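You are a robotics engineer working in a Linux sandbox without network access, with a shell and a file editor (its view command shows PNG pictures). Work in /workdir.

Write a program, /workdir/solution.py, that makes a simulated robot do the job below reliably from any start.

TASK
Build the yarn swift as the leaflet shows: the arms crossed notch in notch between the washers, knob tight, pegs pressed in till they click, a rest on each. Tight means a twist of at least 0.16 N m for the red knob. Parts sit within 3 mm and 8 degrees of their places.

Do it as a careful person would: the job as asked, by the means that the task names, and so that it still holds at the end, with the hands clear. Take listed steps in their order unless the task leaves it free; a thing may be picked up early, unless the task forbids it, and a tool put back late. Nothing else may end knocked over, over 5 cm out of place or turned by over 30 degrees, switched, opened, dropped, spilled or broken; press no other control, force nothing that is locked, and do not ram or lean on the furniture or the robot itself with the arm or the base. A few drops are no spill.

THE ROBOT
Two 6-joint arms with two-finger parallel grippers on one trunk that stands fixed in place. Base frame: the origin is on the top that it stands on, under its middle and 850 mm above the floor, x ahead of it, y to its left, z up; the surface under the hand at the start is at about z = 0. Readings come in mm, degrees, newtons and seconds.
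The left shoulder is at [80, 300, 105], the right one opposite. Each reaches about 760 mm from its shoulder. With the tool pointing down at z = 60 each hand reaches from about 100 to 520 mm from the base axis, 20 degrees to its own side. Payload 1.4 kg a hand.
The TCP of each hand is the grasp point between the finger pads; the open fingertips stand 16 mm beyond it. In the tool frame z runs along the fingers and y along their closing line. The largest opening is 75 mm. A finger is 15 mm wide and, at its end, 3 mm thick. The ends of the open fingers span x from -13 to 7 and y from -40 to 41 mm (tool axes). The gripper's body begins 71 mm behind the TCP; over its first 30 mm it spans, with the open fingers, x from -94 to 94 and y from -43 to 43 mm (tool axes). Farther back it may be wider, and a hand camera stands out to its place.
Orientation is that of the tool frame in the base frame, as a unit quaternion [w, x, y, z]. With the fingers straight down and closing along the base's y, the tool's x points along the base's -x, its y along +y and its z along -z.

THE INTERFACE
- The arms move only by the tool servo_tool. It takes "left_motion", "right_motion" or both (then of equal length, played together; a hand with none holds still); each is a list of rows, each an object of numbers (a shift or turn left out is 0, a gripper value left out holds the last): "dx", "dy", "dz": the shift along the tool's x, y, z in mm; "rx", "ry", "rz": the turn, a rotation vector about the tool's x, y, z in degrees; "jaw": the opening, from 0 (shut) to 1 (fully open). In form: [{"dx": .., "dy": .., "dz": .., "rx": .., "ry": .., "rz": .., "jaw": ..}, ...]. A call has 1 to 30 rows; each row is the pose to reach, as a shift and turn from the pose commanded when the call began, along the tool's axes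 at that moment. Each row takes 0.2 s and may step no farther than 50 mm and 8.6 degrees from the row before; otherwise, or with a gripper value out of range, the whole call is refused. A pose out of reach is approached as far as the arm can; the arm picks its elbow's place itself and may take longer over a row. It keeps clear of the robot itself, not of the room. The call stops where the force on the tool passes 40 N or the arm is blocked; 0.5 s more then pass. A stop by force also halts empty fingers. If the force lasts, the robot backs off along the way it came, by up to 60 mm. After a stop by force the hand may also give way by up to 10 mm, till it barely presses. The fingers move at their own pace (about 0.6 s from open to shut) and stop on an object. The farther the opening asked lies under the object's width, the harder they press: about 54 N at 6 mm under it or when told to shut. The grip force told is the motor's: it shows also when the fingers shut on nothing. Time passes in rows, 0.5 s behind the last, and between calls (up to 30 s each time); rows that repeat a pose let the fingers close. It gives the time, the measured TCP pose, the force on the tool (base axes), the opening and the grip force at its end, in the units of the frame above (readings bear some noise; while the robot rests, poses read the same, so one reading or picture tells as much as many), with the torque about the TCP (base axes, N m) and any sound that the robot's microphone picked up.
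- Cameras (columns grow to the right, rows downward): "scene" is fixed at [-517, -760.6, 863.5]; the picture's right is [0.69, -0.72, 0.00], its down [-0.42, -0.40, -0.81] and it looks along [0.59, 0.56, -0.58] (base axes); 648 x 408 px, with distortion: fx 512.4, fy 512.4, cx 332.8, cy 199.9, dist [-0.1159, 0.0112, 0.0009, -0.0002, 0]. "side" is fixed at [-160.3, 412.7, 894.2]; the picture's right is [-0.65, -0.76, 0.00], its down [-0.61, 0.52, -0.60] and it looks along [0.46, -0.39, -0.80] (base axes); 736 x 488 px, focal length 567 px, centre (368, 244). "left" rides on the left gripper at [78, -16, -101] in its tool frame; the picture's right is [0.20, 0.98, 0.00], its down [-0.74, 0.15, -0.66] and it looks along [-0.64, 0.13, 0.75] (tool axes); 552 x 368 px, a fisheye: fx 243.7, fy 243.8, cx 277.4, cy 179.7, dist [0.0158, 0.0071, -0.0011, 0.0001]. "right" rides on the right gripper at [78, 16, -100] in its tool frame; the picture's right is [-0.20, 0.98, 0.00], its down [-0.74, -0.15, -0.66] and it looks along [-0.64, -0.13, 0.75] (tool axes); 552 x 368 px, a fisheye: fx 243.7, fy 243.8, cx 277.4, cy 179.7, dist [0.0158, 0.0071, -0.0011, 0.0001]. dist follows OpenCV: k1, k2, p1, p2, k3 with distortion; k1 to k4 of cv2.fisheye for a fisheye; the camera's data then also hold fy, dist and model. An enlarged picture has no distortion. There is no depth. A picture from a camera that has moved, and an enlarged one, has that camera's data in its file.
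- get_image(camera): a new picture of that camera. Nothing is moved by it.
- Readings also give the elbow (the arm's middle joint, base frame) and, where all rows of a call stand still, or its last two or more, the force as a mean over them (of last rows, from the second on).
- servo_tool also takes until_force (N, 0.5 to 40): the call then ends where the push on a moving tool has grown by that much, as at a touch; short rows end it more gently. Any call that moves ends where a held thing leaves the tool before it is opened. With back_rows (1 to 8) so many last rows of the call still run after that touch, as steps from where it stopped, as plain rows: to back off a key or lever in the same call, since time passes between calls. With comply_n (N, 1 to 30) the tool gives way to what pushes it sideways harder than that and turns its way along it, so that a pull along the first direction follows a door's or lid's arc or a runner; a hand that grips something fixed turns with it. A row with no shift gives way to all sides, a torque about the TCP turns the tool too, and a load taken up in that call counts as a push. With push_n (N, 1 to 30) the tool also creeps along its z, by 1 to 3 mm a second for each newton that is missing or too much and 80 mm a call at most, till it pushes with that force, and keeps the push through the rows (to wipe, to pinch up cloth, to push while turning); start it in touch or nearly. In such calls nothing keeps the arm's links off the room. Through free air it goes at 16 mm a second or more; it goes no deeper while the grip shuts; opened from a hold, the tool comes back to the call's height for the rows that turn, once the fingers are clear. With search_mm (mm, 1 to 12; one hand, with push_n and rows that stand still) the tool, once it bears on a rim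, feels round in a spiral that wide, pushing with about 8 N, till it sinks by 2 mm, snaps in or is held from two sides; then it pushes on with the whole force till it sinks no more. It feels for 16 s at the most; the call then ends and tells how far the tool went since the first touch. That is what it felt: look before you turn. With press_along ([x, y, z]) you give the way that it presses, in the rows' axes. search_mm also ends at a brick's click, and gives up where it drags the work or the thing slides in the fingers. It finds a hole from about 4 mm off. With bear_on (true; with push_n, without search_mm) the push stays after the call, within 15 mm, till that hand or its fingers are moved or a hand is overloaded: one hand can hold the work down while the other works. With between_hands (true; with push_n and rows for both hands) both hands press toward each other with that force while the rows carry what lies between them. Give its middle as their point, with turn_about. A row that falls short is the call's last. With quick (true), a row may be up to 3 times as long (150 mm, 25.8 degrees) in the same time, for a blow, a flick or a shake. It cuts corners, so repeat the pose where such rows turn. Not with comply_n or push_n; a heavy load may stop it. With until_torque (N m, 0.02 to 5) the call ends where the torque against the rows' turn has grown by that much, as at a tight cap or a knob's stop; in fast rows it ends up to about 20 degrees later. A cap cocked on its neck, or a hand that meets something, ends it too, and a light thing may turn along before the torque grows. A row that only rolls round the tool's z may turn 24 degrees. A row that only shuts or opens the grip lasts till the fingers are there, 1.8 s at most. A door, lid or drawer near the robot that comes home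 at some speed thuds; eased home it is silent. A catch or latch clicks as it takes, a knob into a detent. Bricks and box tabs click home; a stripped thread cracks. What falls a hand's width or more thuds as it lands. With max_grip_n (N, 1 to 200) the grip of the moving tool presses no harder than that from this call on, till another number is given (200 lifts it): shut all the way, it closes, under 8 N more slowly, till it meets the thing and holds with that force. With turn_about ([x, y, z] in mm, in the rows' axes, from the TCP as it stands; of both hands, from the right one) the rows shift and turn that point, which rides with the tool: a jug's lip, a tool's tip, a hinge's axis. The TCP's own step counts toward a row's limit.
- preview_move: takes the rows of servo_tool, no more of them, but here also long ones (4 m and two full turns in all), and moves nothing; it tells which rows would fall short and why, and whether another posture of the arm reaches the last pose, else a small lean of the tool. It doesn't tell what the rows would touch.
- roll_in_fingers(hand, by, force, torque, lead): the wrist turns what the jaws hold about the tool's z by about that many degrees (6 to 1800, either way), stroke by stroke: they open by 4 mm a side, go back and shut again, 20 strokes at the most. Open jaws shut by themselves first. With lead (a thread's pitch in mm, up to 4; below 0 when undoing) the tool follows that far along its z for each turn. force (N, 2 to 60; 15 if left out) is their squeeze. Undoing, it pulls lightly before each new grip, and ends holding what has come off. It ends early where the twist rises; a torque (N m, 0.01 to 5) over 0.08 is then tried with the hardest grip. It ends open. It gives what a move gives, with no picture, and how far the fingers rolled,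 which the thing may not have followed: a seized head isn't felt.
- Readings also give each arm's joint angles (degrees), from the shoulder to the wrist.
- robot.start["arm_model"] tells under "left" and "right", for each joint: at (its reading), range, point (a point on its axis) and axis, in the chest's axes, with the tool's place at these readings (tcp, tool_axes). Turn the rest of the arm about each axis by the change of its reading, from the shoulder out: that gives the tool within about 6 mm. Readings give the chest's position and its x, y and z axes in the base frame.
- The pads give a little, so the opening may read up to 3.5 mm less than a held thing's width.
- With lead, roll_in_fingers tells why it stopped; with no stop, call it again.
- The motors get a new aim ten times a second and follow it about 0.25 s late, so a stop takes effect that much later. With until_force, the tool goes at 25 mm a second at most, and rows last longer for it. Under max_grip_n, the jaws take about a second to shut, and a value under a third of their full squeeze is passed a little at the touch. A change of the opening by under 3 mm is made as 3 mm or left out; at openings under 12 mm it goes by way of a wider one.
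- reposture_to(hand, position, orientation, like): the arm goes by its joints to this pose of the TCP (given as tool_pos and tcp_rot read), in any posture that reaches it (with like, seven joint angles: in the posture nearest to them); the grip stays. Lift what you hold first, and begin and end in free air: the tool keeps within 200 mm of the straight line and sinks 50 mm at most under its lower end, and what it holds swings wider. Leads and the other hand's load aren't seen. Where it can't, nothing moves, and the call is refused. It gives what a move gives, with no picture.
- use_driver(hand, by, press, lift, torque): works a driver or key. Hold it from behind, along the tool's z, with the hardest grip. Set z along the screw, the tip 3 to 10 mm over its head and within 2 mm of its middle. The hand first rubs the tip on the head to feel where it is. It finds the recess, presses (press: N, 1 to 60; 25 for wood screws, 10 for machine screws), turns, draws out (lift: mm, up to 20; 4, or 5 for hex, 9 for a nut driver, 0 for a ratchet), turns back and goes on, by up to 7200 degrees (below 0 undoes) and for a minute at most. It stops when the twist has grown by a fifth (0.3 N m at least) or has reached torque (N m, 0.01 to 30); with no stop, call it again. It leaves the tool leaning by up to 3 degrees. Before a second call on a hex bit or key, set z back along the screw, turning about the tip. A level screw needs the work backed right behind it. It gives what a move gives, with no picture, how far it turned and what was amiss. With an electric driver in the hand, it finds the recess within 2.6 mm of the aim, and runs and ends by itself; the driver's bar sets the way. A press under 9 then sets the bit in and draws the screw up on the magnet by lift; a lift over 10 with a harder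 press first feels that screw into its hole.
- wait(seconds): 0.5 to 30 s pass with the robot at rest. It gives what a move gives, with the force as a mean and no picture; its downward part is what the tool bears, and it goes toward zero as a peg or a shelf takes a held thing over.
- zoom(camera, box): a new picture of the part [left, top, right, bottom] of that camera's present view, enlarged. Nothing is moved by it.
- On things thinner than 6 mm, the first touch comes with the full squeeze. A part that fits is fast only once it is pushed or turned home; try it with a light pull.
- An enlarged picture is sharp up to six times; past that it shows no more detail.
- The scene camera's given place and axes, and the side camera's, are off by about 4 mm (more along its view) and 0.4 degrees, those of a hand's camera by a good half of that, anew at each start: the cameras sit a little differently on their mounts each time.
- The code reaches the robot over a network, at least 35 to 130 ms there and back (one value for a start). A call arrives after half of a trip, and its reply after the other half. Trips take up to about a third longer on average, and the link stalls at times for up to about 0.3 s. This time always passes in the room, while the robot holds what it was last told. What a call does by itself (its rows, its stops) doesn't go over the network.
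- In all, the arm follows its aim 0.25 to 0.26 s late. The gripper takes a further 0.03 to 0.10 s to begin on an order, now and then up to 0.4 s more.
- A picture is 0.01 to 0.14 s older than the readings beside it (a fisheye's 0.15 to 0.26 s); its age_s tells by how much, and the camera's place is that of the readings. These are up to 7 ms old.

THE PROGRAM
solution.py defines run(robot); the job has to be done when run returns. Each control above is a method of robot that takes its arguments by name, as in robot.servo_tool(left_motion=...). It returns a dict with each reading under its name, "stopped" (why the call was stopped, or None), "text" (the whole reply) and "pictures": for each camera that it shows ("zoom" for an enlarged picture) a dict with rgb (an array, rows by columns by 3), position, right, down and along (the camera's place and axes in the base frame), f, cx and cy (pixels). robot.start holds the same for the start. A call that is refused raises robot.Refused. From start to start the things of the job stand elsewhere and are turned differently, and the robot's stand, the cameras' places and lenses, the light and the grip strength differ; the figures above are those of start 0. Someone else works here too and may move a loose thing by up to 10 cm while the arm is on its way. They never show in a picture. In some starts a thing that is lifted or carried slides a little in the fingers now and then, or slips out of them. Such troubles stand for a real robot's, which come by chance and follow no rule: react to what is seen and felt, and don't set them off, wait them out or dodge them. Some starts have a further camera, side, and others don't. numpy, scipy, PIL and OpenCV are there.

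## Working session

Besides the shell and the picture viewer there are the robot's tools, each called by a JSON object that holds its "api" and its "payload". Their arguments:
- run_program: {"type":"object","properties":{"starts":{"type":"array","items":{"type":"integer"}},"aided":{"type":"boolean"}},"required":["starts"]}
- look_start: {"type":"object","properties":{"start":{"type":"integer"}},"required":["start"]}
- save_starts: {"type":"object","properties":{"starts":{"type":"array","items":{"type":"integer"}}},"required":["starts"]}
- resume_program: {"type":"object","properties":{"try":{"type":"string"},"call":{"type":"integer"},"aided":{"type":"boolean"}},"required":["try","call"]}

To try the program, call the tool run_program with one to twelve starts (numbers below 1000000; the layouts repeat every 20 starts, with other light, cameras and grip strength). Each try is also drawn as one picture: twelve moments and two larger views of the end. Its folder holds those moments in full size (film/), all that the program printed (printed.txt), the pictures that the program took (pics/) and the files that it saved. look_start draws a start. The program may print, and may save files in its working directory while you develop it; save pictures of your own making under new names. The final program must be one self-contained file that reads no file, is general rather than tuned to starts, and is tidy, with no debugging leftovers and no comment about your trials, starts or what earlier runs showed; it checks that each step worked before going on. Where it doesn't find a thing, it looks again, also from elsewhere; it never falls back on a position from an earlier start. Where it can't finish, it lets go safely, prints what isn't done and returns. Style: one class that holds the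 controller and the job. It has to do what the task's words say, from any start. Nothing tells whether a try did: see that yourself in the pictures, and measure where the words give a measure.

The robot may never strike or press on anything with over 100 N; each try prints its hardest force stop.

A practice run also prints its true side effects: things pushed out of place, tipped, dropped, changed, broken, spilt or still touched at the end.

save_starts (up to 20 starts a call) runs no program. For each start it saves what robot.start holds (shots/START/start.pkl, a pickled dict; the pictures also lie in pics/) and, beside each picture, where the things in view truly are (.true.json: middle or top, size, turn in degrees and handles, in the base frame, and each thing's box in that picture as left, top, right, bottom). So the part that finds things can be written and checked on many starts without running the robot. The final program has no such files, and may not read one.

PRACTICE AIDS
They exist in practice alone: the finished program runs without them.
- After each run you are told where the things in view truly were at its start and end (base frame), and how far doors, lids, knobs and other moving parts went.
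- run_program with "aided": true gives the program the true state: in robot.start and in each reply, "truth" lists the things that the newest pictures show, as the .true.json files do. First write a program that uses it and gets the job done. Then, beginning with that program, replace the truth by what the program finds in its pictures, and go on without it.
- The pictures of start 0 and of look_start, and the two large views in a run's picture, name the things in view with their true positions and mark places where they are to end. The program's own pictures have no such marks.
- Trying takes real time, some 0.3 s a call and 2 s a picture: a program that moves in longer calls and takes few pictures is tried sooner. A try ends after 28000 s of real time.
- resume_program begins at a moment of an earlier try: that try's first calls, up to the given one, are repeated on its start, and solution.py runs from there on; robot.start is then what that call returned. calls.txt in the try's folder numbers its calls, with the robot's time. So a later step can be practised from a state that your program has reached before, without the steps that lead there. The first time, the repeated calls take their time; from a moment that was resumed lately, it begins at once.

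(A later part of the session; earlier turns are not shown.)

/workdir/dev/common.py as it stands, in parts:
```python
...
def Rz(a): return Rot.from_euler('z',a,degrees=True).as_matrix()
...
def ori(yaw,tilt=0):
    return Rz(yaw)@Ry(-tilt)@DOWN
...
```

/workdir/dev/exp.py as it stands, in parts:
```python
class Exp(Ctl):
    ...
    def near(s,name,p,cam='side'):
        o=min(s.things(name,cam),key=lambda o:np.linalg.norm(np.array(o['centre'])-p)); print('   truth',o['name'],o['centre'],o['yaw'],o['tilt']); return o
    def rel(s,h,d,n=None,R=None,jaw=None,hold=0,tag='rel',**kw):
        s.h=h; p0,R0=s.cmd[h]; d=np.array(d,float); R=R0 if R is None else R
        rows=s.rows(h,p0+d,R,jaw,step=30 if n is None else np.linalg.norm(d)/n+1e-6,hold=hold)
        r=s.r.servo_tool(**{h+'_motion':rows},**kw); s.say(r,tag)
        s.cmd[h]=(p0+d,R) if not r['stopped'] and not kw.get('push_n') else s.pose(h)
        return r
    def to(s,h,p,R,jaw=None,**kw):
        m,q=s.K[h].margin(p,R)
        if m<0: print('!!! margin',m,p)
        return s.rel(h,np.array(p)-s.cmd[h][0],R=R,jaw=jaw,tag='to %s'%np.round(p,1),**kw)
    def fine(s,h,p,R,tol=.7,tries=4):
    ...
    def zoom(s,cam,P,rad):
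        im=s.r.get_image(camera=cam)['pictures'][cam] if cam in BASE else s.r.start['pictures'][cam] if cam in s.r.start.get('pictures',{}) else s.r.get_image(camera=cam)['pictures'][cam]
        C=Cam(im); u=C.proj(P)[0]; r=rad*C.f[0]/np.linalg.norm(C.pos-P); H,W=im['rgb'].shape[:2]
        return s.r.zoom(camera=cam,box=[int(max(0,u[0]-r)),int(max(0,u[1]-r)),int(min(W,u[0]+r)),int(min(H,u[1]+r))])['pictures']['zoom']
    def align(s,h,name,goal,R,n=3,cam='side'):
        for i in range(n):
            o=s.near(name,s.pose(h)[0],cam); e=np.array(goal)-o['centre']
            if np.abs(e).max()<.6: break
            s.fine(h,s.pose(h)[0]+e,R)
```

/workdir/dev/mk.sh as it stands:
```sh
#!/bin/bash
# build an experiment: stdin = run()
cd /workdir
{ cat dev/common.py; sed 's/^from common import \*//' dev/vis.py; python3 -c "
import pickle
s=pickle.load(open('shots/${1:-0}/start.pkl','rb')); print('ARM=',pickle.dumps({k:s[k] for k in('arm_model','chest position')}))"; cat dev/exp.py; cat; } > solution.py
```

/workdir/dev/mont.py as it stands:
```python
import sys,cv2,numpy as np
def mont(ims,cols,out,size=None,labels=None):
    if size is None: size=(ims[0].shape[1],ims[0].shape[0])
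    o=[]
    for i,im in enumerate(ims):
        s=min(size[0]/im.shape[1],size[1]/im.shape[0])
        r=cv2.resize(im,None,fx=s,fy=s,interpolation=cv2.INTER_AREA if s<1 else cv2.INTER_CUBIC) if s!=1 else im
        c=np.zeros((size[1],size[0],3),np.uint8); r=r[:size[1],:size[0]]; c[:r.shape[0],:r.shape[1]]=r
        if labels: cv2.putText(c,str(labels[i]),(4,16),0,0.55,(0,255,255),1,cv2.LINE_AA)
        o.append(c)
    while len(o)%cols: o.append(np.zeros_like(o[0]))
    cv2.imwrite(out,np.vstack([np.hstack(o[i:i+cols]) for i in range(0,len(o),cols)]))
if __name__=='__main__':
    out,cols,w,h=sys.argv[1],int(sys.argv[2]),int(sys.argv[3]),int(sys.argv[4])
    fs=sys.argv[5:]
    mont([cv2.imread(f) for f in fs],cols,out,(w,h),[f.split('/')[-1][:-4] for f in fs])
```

```bash
cd /workdir; d=$(ls -d runs/* | tail -1); cat $d/printed.txt | cut -c1-200 | head -90; python3 dev/mont.py /tmp/a.png 4 450 400 $d/pics/*zoom.png
```

```text
to [300 290 120] t 1.4 {} ('l', [297.3, 292.7, 122.4], [1.5, 0.7, 1.9], [0.02, 0.01, 0.04], 75.0, 0.1)
to [254 288  70] t 2.8 {} ('l', [249.1, 290.3, 71.1], [1.1, -1.3, 2.0], [0.07, 0.1, 0.04], 49.0, 0.0)
   fine [ 0.1  0.  -0.4] [ 0.1  0.2 -0.1]
rel t 8.4 {'left_mean force': [-1.2, -0.79, 4.65], 'right_mean force': [0.1, -0.02, 0.22]} ('l', [250.2, 290.0, 24.2], [-1.5, -1.1, 4.4], [-0.01, 0.0, 0.09], 31.0, 26.9)
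   truth nylon washer [252.0, 287.0, 13.0] -19.0 0
rel t 9.6 {} ('l', [257.5, 290.0, 75.6], [-0.1, -0.4, -1.0], [0.01, -0.06, 0.03], 31.0, 26.6)
to [270 150 150] t 11.6 {} ('l', [272.6, 150.2, 145.7], [-2.1, 1.3, -3.0], [-0.04, -0.06, -0.04], 31.0, 26.4)
to [285 -20 140] t 13.4 {} ('l', [281.8, -16.3, 136.3], [-2.8, 3.6, -3.4], [0.03, 0.03, -0.08], 31.0, 26.6)
   truth nylon washer [282.0, -22.0, 121.0] -14.0 1
   fine [ 0.  -0.1  0.9] [ 0.4  0.1 -0.1]
   truth nylon washer [284.0, -20.0, 110.0] -14.0 1
   fine [-1.   0.1  0.1] [ 0.2  0.  -0.1]
   fine [0.6 0.2 0.9] [ 0. -0.  0.]
   truth nylon washer [286.0, -20.0, 112.0] -14.0 1
   fine [ 0.4  1.  -0.1] [0.2 0.2 0.3]
   fine [ 0.1 -0.7 -0.4] [ 0. -0.  0.]
   fine [ 0.1  0.1 -0.4] [ 0.1  0.1 -0.2]
rel t 33.8 {} ('l', [285.0, -14.1, 114.9], [2.6, -4.3, 3.0], [0.1, -0.01, 0.08], 31.0, 26.5)
   truth nylon washer [285.0, -20.0, 99.0] -14.0 1
rel t 35.5 {} ('l', [285.3, -14.3, 105.4], [2.8, -4.2, 1.7], [0.09, 0.01, 0.05], 31.0, 26.6)
   truth nylon washer [285.0, -20.0, 90.0] -14.0 1
rel t 37.2 {} ('l', [285.4, -14.3, 96.5], [2.4, -3.8, 1.0], [0.1, 0.06, 0.06], 31.0, 27.1)
   truth nylon washer [285.0, -20.0, 81.0] -14.0 1
rel t 39.0 {} ('l', [285.4, -14.4, 88.2], [1.3, -4.4, 1.3], [0.07, 0.0, 0.03], 31.0, 26.2)
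   truth nylon washer [285.0, -20.0, 73.0] -14.0 1
rel t 40.7 {} ('l', [284.8, -14.6, 78.8], [1.6, -3.3, 1.4], [0.09, 0.0, 0.07], 31.0, 26.4)
   truth nylon washer [285.0, -20.0, 64.0] -14.0 1
rel t 42.6 {'left_mean force': [-0.05, 0.07, -0.08], 'right_mean force': [0.18, 0.11, 0.04]} ('l', [284.7, -14.8, 78.1], [-0.5, 0.6, 0.6], [0.0, -0.01, -0.01], 49.0, 0.0)
rel t 43.8 {} ('l', [288.3, -17.5, 135.9], [0.1, 0.4, -2.6], [-0.02, -0.04, 0.04], 49.0, 0.1)
   truth nylon washer [285.0, -20.0, 55.0] -14.0 0
   truth swift base [285.0, -20.0, 50.0] 0.0 0
to [270 150 150] t 45.9 {} ('l', [274.5, 145.1, 149.2], [2.0, -2.2, 1.8], [-0.07, -0.06, 0.05], 49.0, 0.0)
to [320 260  80] t 47.5 {} ('l', [322.6, 262.3, 82.4], [-0.4, -0.6, 0.3], [0.04, -0.07, 0.05], 49.0, 0.0)
   fine [ 0.3 -0.7  0.3] [ 0.2 -0.2 -0. ]
   fine [-0.3  1.3  0. ] [ 0.2 -0.  -0.1]
   fine [ 0.2  1.  -0.4] [-0.4  0.2 -0.1]
   fine [ 0.7  0.7 -0.1] [ 0.  -0.1  0.1]
rel t 61.2 {'left_mean force': [-0.16, -0.74, 3.81], 'right_mean force': [-0.03, -0.12, 0.07]} ('l', [321.1, 261.7, 24.7], [0.1, 0.3, 4.6], [0.16, -0.03, -0.02], 29.4, 53.4)
rel t 62.3 {} ('l', [318.7, 261.5, 61.3], [-1.7, -0.4, -1.9], [0.07, -0.08, -0.01], 30.1, 0.1)
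   truth dark swift arm [319.0, 282.0, 20.0] -90.0 2
rel t 63.2 {'stopped': 'stopped in row 1 (left hand): the held thing left the tool; the commanded pose is now the measured one', 'stopped in row 1 (left hand)': 'the held thing left the tool; the comm
to [281 -45 140] t 66.1 {} ('l', [283.5, -47.0, 142.4], [-2.5, 3.2, -2.2], [-0.07, -0.04, -0.03], 0.0, 39.5)
   truth dark swift arm [319.0, 282.0, 17.0] -90.0 0
Traceback (most recent call last):
  File "solution.py", line 218, in run
    c.align(h,'dark',[285,-20,114],R,cam=h)
    ~~~~~~~^^^^^^^^^^^^^^^^^^^^^^^^^^^^^^^^
  File "solution.py", line 199, in align
    s.fine(h,s.pose(h)[0]+e,R)
    ~~~~~~^^^^^^^^^^^^^^^^^^^^
  File "solution.py", line 187, in fine
    r=s.r.servo_tool(**{h+'_motion':rows}); s.last=r; s.cmd[h]=K.fk(qs[-1])
Refused: row 1 steps farther than a row can; nothing moved
```

View /tmp/a.png

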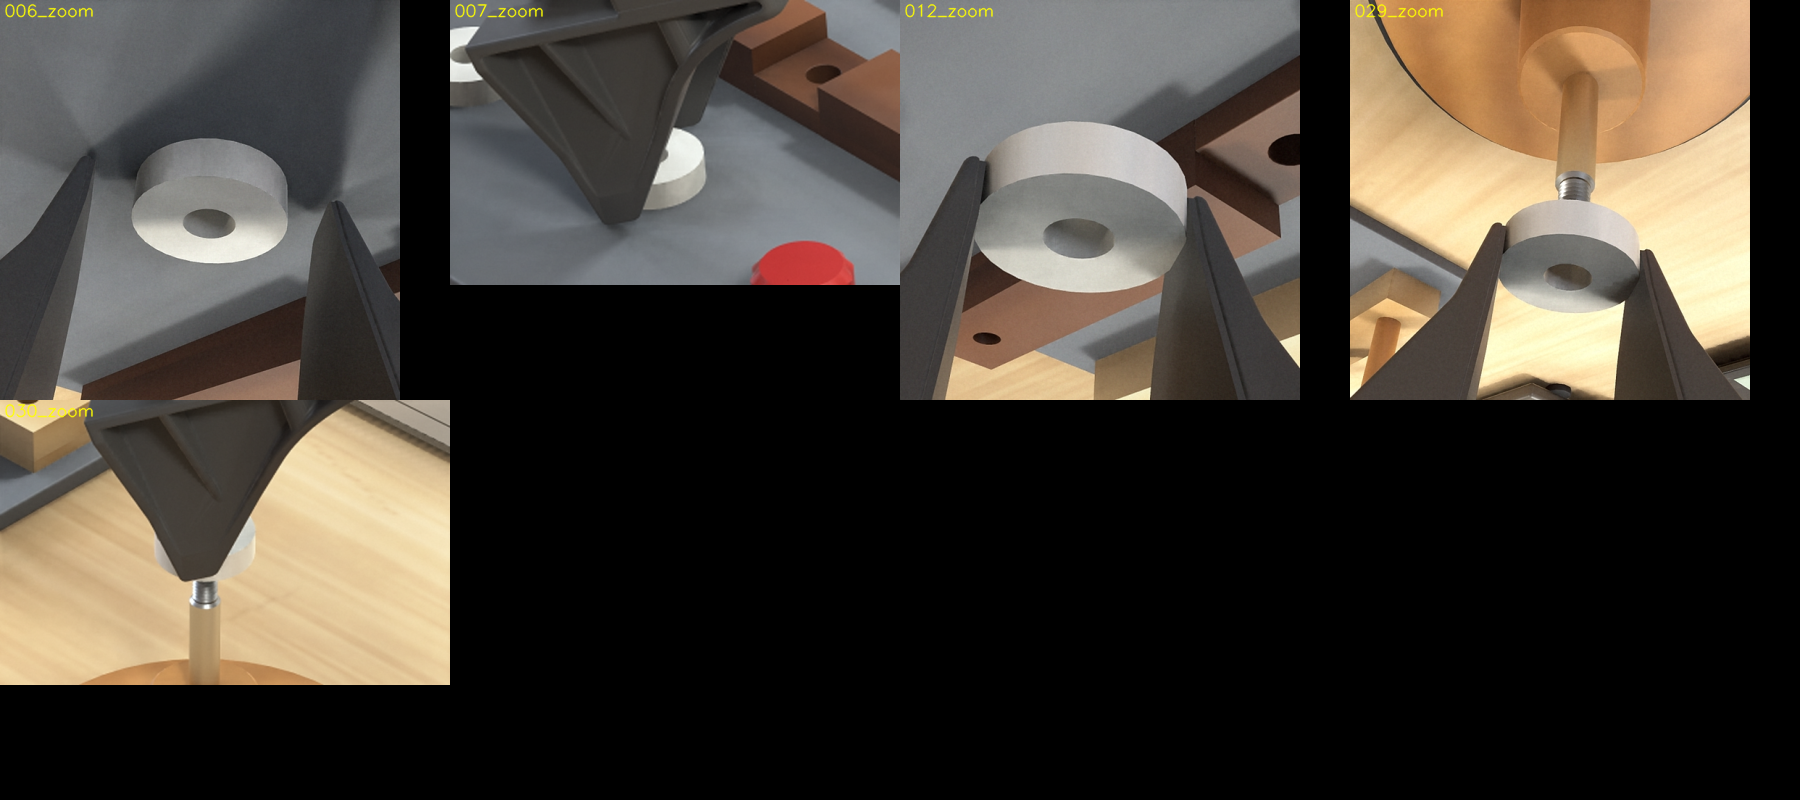

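```bash
cd /workdir
grep -n "" runs/009_start0/calls.txt | sed -n 36,46p
cat >> dev/exp.py <<'EOF'
    def pickarm(s,name):
        h='left'
        for k in range(3):
            s.to(h,[300,230,120],ori(-80,25),jaw=.65)
            o=s.near(name,[320,285,17],h); a=np.radians(o['yaw']); p=np.array(o['centre'])+28*np.array([np.cos(a),np.sin(a),0]); R=ori(o['yaw'],25)
            s.to(h,p+[0,0,60],R); s.fine(h,p-R@[0,0,10],R,tol=1.5)
            s.rel(h,[0,0,0],jaw=0,hold=3,max_grip_n=200); s.rel(h,[0,0,50]); s.rel(h,[0,0,50],hold=2); s.near(name,[320,285,60],h)
            if s.last['left_width']>25 and s.last['left_grasp_force']>10: return
EOF
dev/mk.sh <<'EOF'
def run(robot):
    c=Exp(robot); h='left'; S=np.array([285,-20.])
    c.pickarm('dark')
    R=ori(-100,25); c.to(h,[281,-45,140],R)
    c.align(h,'dark',[285,-20,114],R,cam=h,n=2)
    c.zoom(h,[285,-20,100],45); robot.get_image(camera=h); c.zoom('scene',[285,-20,100],60)
    for i in range(5):
        c.rel(h,[0,0,-9.5],n=5,until_force=8); c.near('dark',[285,-20,100],h)
    c.rel(h,[0,0,0],jaw=.65,hold=2); c.rel(h,[0,0,70]); o=c.near('dark',[285,-20,100],h); c.near('base',[285,-20,100],h)
    c.pickarm('pale')
    c.rel(h,[-30,-30,10]); c.to(h,[320,100,140],ori(-50,25)); R=ori(o['yaw']+90,25); c.to(h,[310,-24,140],R)
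    o2=c.near('pale',[285,-20,100],h); R=Rz(o['yaw']+90-o2['yaw'])@R
    c.align(h,'pale',[285,-20,114],R,cam=h,n=2)
    c.zoom(h,[285,-20,100],45); c.zoom('scene',[285,-20,100],60)
    for i in range(5):
        c.rel(h,[0,0,-9.5],n=5,until_force=8); c.near('pale',[285,-20,100],h)
    c.rel(h,[0,0,0],jaw=.65,hold=2); c.rel(h,[0,0,70]); c.near('pale',[285,-20,100],h); c.near('dark',[285,-20,100],h); c.near('base',[285,-20,100],h)
    c.zoom('scene',[285,-20,70],100)
EOF
```

```text
36:36 42.6 s servo_tool
37:37 43.8 s servo_tool
38:38 44.0 s get_image
39:39 44.1 s get_image
40:40 45.9 s servo_tool
41:41 47.5 s servo_tool
42:42 50.5 s servo_tool
43:43 53.5 s servo_tool
44:44 56.6 s servo_tool
45:45 59.6 s servo_tool
46:46 61.2 s servo_tool
```

{"api": "resume_program", "payload": {"try": "runs/009_start0", "call": 52, "aided": true}}

```text
refused: call: 1 to 51 in that try
```

```bash
cd /workdir; d=$(ls -d runs/* | tail -1); cat $d/printed.txt | sed "s/{'left_mean.*}//" | cut -c1-170 | head -90; ls $d/pics | grep png | tr '\n' ' '
```

```text
to [300 290 120] t 1.4 {} ('l', [297.3, 292.7, 122.4], [1.5, 0.7, 1.9], [0.02, 0.01, 0.04], 75.0, 0.1)
to [254 288  70] t 2.8 {} ('l', [249.1, 290.3, 71.1], [1.1, -1.3, 2.0], [0.07, 0.1, 0.04], 49.0, 0.0)
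   fine [ 0.1  0.  -0.4] [ 0.1  0.2 -0.1]
rel t 8.4  ('l', [250.2, 290.0, 24.2], [-1.5, -1.1, 4.4], [-0.01, 0.0, 0.09], 31.0, 26.9)
   truth nylon washer [252.0, 287.0, 13.0] -19.0 0
rel t 9.6 {} ('l', [257.5, 290.0, 75.6], [-0.1, -0.4, -1.0], [0.01, -0.06, 0.03], 31.0, 26.6)
to [270 150 150] t 11.6 {} ('l', [272.6, 150.2, 145.7], [-2.1, 1.3, -3.0], [-0.04, -0.06, -0.04], 31.0, 26.4)
to [285 -20 140] t 13.4 {} ('l', [281.8, -16.3, 136.3], [-2.8, 3.6, -3.4], [0.03, 0.03, -0.08], 31.0, 26.6)
   truth nylon washer [282.0, -22.0, 121.0] -14.0 1
   fine [ 0.  -0.1  0.9] [ 0.4  0.1 -0.1]
   truth nylon washer [284.0, -20.0, 110.0] -14.0 1
   fine [-1.   0.1  0.1] [ 0.2  0.  -0.1]
   fine [0.6 0.2 0.9] [ 0. -0.  0.]
   truth nylon washer [286.0, -20.0, 112.0] -14.0 1
   fine [ 0.4  1.  -0.1] [0.2 0.2 0.3]
   fine [ 0.1 -0.7 -0.4] [ 0. -0.  0.]
   fine [ 0.1  0.1 -0.4] [ 0.1  0.1 -0.2]
rel t 33.8 {} ('l', [285.0, -14.1, 114.9], [2.6, -4.3, 3.0], [0.1, -0.01, 0.08], 31.0, 26.5)
   truth nylon washer [285.0, -20.0, 99.0] -14.0 1
rel t 35.5 {} ('l', [285.3, -14.3, 105.4], [2.8, -4.2, 1.7], [0.09, 0.01, 0.05], 31.0, 26.6)
   truth nylon washer [285.0, -20.0, 90.0] -14.0 1
rel t 37.2 {} ('l', [285.4, -14.3, 96.5], [2.4, -3.8, 1.0], [0.1, 0.06, 0.06], 31.0, 27.1)
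   truth nylon washer [285.0, -20.0, 81.0] -14.0 1
rel t 39.0 {} ('l', [285.4, -14.4, 88.2], [1.3, -4.4, 1.3], [0.07, 0.0, 0.03], 31.0, 26.2)
   truth nylon washer [285.0, -20.0, 73.0] -14.0 1
rel t 40.7 {} ('l', [284.8, -14.6, 78.8], [1.6, -3.3, 1.4], [0.09, 0.0, 0.07], 31.0, 26.4)
   truth nylon washer [285.0, -20.0, 64.0] -14.0 1
rel t 42.6  ('l', [284.7, -14.8, 78.1], [-0.5, 0.6, 0.6], [0.0, -0.01, -0.01], 49.0, 0.0)
rel t 43.8 {} ('l', [288.3, -17.5, 135.9], [0.1, 0.4, -2.6], [-0.02, -0.04, 0.04], 49.0, 0.1)
   truth nylon washer [285.0, -20.0, 55.0] -14.0 0
   truth swift base [285.0, -20.0, 50.0] 0.0 0
to [270 150 150] t 45.9 {} ('l', [274.5, 145.1, 149.2], [2.0, -2.2, 1.8], [-0.07, -0.06, 0.05], 49.0, 0.0)
to [320 260  80] t 47.5 {} ('l', [322.6, 262.3, 82.4], [-0.4, -0.6, 0.3], [0.04, -0.07, 0.05], 49.0, 0.0)
   fine [ 0.3 -0.7  0.3] [ 0.2 -0.2 -0. ]
   fine [-0.3  1.3  0. ] [ 0.2 -0.  -0.1]
   fine [ 0.2  1.  -0.4] [-0.4  0.2 -0.1]
   fine [ 0.7  0.7 -0.1] [ 0.  -0.1  0.1]
rel t 61.2  ('l', [321.1, 261.7, 24.7], [0.1, 0.3, 4.6], [0.16, -0.03, -0.02], 29.4, 53.4)
rel t 62.3 {} ('l', [318.7, 261.5, 61.3], [-1.7, -0.4, -1.9], [0.07, -0.08, -0.01], 30.1, 0.1)
   truth dark swift arm [319.0, 282.0, 20.0] -90.0 2
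rel t 63.2 {'stopped': 'stopped in row 1 (left hand): the held thing left the tool; the commanded pose is now the measured one', 'stopped in row 1 (left hand)': 'the held
to [281 -45 140] t 66.1 {} ('l', [283.5, -47.0, 142.4], [-2.5, 3.2, -2.2], [-0.07, -0.04, -0.03], 0.0, 39.5)
   truth dark swift arm [319.0, 282.0, 17.0] -90.0 0
Traceback (most recent call last):
  File "solution.py", line 218, in run
    c.align(h,'dark',[285,-20,114],R,cam=h)
    ~~~~~~~^^^^^^^^^^^^^^^^^^^^^^^^^^^^^^^^
  File "solution.py", line 199, in align
    s.fine(h,s.pose(h)[0]+e,R)
    ~~~~~~^^^^^^^^^^^^^^^^^^^^
  File "solution.py", line 187, in fine
    r=s.r.servo_tool(**{h+'_motion':rows}); s.last=r; s.cmd[h]=K.fk(qs[-1])
Refused: row 1 steps farther than a row can; nothing moved
000_left.png 000_right.png 000_scene.png 000_side.png 005_left.png 006_zoom.png 007_zoom.png 009_left.png 011_left.png 012_zoom.png 016_left.png 018_left.png 023_left.png 028_left.png 029_zoom.png 030_zoom.png 032_left.png 035_left.png 037_left.png 040_left.png 042_left.png 045_left.png 046_left.png 059_left.png 062_left.png 
```

```bash
cd /workdir; ls dev runs; cat dev/common.py; cat dev/exp.py; cat dev/mk.sh
```

```text
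dev:
common.py
exp.py
mk.sh
mont.py
vis.py

runs:
002_start0
003_start0
004_start0
005_start0
005_start5
006_start0
007_start0
008_start0
009_start0
import numpy as np, cv2, pickle, time
from scipy.spatial.transform import Rotation as Rot

def q2R(q):
    return Rot.from_quat([q[1],q[2],q[3],q[0]]).as_matrix()
DOWN=np.array([[-1.,0,0],[0,1,0],[0,0,-1]])
def Rz(a): return Rot.from_euler('z',a,degrees=True).as_matrix()
def Ry(a): return Rot.from_euler('y',a,degrees=True).as_matrix()
def Rx(a): return Rot.from_euler('x',a,degrees=True).as_matrix()
class Ctl:
    def __init__(s,robot):
        s.r=robot; s.last=robot.start
        s.cmd={h:(np.array(s.last[h+'_tool_pos'],float),q2R(s.last[h+'_tcp_rot'])) for h in('left','right')}
    def pose(s,h): return np.array(s.last[h+'_tool_pos'],float),q2R(s.last[h+'_tcp_rot'])
    def rows(s,h,p,R,jaw=None,step=30,astep=8,hold=0):
        p0,R0=s.cmd[h]
        d=R0.T@(np.array(p)-p0); rv=Rot.from_matrix(R0.T@R).as_rotvec(degrees=True)
        n=int(max(1,np.ceil(np.linalg.norm(d)/step),np.ceil(np.linalg.norm(rv)/astep)))
        rows=[]
        for i in list(range(1,n+1))+[n]*hold:
            a=i/n
            row=dict(zip(('dx','dy','dz','rx','ry','rz'),[float(x) for x in list(d*a)+list(rv*a)]))
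            if jaw is not None: row['jaw']=jaw
            rows.append(row)
        return rows
    def move(s,h,p,R,jaw=None,step=30,hold=0,astep=8,**kw):
        rows=s.rows(h,p,R,jaw,step,astep,hold)
        s.last=s.r.servo_tool(**{h+'_motion':rows},**kw)
        s.cmd[h]=(np.array(p,float),R)
        pp,RR=s.pose(h)
        print(h,'cmd',np.round(p,1),'err',np.round(pp-p,1),'rot',np.round(Rot.from_matrix(RR@R.T).as_rotvec(degrees=True),1),'F',s.last[h+'_force'],'stop',s.last['stopped'],list(s.last.get('pictures',{})))
        return s.last

class Kin:
    J=[0,1,3,4,5,6]
    def __init__(s,start,h):
        m=start['arm_model'][h]
        s.at=np.array(m['at'])[s.J]; s.rng=np.array(m['range'])[s.J]
        s.pt=np.array(m['point'])[s.J]+np.array(start['chest position']); s.ax=np.array(m['axis'])[s.J]
        s.ax/=np.linalg.norm(s.ax,axis=1)[:,None]
        s.p0=np.array(m['tcp'])+np.array(start['chest position']); U,_,V=np.linalg.svd(np.array(m['tool_axes']).T); s.R0=U@V
    def fk(s,q,jac=False):
        R=np.eye(3); t=np.zeros(3); ax=[]; pt=[]
        for i in range(6):
            ax.append(R@s.ax[i]); pt.append(R@s.pt[i]+t)
            Ri=cv2.Rodrigues(s.ax[i]*np.radians(q[i]-s.at[i]))[0]
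            t=t+R@(s.pt[i]-Ri@s.pt[i]); R=R@Ri
        p=R@s.p0+t; Rt=R@s.R0
        if not jac: return p,Rt
        ax=np.array(ax); pt=np.array(pt)
        return p,Rt,np.vstack([np.cross(ax,p-pt).T,ax.T]),pt
    def ik(s,p,R,q=None):
        q=s.at.copy() if q is None else np.array(q,float)
        for it in range(60):
            pp,RR,J,_=s.fk(q,True)
            e=np.r_[p-pp,cv2.Rodrigues(R@RR.T)[0].ravel()]
            if np.abs(e[:3]).max()<1e-3 and np.abs(e[3:]).max()<1e-5: return q,True
            W=np.r_[1,1,1,200,200,200]
            dq=np.degrees(np.linalg.solve((J.T*W**2)@J+25*np.eye(6),(J.T*W**2)@e))
            q=q+dq*min(1,20/np.abs(dq).max())
        return q,False
    def margin(s,p,R):
        q,ok=s.ik(np.array(p,float),R)
        return (np.minimum(q-s.rng[:,0],s.rng[:,1]-q).min() if ok else -99),q

BASE={'left':np.array([60.,300]),'right':np.array([60.,-300])}
def ori(yaw,tilt=0):
    return Rz(yaw)@Ry(-tilt)@DOWN
def radial(h,p):
    d=np.array(p[:2])-BASE[h]; return np.degrees(np.arctan2(d[1],d[0]))
def slim(r): return {k:v for k,v in r.items() if k not in('text','pictures','truth','arm_model')}
class Exp(Ctl):
    def __init__(s,robot):
        super().__init__(robot); s.K={h:Kin(pickle.loads(ARM),h) for h in BASE} if 'arm_model' not in robot.start else {h:Kin(robot.start,h) for h in BASE}
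        s.tr=robot.start.get('truth')
    def say(s,r,tag=''):
        s.last=r
        ex={k:v for k,v in slim(r).items() if not any(k.endswith(e) for e in('_pos','_rot','_force','_torque','_width','angles','elbow','axes','position','z of')) and k!='t' and v is not None}
        print(tag,'t',r.get('t'),ex,*[(h[0],r[h+'_tool_pos'],r[h+'_force'],r[h+'_ft_torque'],r[h+'_width'],r[h+'_grasp_force']) for h in BASE if h==s.h])
        return r
    def things(s,name,cam='side'):
        r=s.r.get_image(camera=cam); return [o for o in r['truth'] if name in o['name']]
    def near(s,name,p,cam='side'):
        o=min(s.things(name,cam),key=lambda o:np.linalg.norm(np.array(o['centre'])-p)); print('   truth',o['name'],o['centre'],o['yaw'],o['tilt']); return o
    def rel(s,h,d,n=None,R=None,jaw=None,hold=0,tag='rel',**kw):
        s.h=h; p0,R0=s.cmd[h]; d=np.array(d,float); R=R0 if R is None else R
        rows=s.rows(h,p0+d,R,jaw,step=30 if n is None else np.linalg.norm(d)/n+1e-6,hold=hold)
        r=s.r.servo_tool(**{h+'_motion':rows},**kw); s.say(r,tag)
        s.cmd[h]=(p0+d,R) if not r['stopped'] and not kw.get('push_n') else s.pose(h)
        return r
    def to(s,h,p,R,jaw=None,**kw):
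        m,q=s.K[h].margin(p,R)
        if m<0: print('!!! margin',m,p)
        return s.rel(h,np.array(p)-s.cmd[h][0],R=R,jaw=jaw,tag='to %s'%np.round(p,1),**kw)
    def fine(s,h,p,R,tol=.7,tries=4):
        K=s.K[h]; s.h=h; p=np.array(p,float)
        qd=K.ik(p,R)[0]; up=K.ik(p+[0,0,8],R,qd)[0]-qd
        sg=np.where(up>=0,1,-1); back=up+sg*np.array([1,1.7,1.7,1.7,1.7,1.4])
        off=-sg*np.array([.36,.8,.65,.65,.73,.55])
        for i in range(tries):
            qs=[qd+off+back*a for a in(.5,1,1,.83,.66,.5,.37,.24,.13,.06,0,0)]
            rows=[s.rows(h,*K.fk(q),step=999,astep=99)[0] for q in qs]
            r=s.r.servo_tool(**{h+'_motion':rows}); s.last=r; s.cmd[h]=K.fk(qs[-1])
            pm,Rm=s.pose(h); e=pm-p; print('   fine',np.round(e,1),np.round(Rot.from_matrix(Rm@R.T).as_rotvec(degrees=True),1))
            if np.linalg.norm(e[:2])<tol and abs(e[2])<1: break
            off+=(qd-K.ik(pm,Rm,qd)[0])*(1 if i==0 else .6)
    def zoom(s,cam,P,rad):
        im=s.r.get_image(camera=cam)['pictures'][cam] if cam in BASE else s.r.start['pictures'][cam] if cam in s.r.start.get('pictures',{}) else s.r.get_image(camera=cam)['pictures'][cam]
        C=Cam(im); u=C.proj(P)[0]; r=rad*C.f[0]/np.linalg.norm(C.pos-P); H,W=im['rgb'].shape[:2]
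        return s.r.zoom(camera=cam,box=[int(max(0,u[0]-r)),int(max(0,u[1]-r)),int(min(W,u[0]+r)),int(min(H,u[1]+r))])['pictures']['zoom']
    def align(s,h,name,goal,R,n=3,cam='side'):
        for i in range(n):
            o=s.near(name,s.pose(h)[0],cam); e=np.array(goal)-o['centre']
            if np.abs(e).max()<.6: break
            s.fine(h,s.pose(h)[0]+e,R)
    def pickarm(s,name):
        h='left'
        for k in range(3):
            s.to(h,[300,230,120],ori(-80,25),jaw=.65)
            o=s.near(name,[320,285,17],h); a=np.radians(o['yaw']); p=np.array(o['centre'])+28*np.array([np.cos(a),np.sin(a),0]); R=ori(o['yaw'],25)
            s.to(h,p+[0,0,60],R); s.fine(h,p-R@[0,0,10],R,tol=1.5)
            s.rel(h,[0,0,0],jaw=0,hold=3,max_grip_n=200); s.rel(h,[0,0,50]); s.rel(h,[0,0,50],hold=2); s.near(name,[320,285,60],h)
            if s.last['left_width']>25 and s.last['left_grasp_force']>10: return
#!/bin/bash
# build an experiment: stdin = run()
cd /workdir
{ cat dev/common.py; sed 's/^from common import \*//' dev/vis.py; python3 -c "
import pickle
s=pickle.load(open('shots/${1:-0}/start.pkl','rb')); print('ARM=',pickle.dumps({k:s[k] for k in('arm_model','chest position')}))"; cat dev/exp.py; cat; } > solution.py
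```

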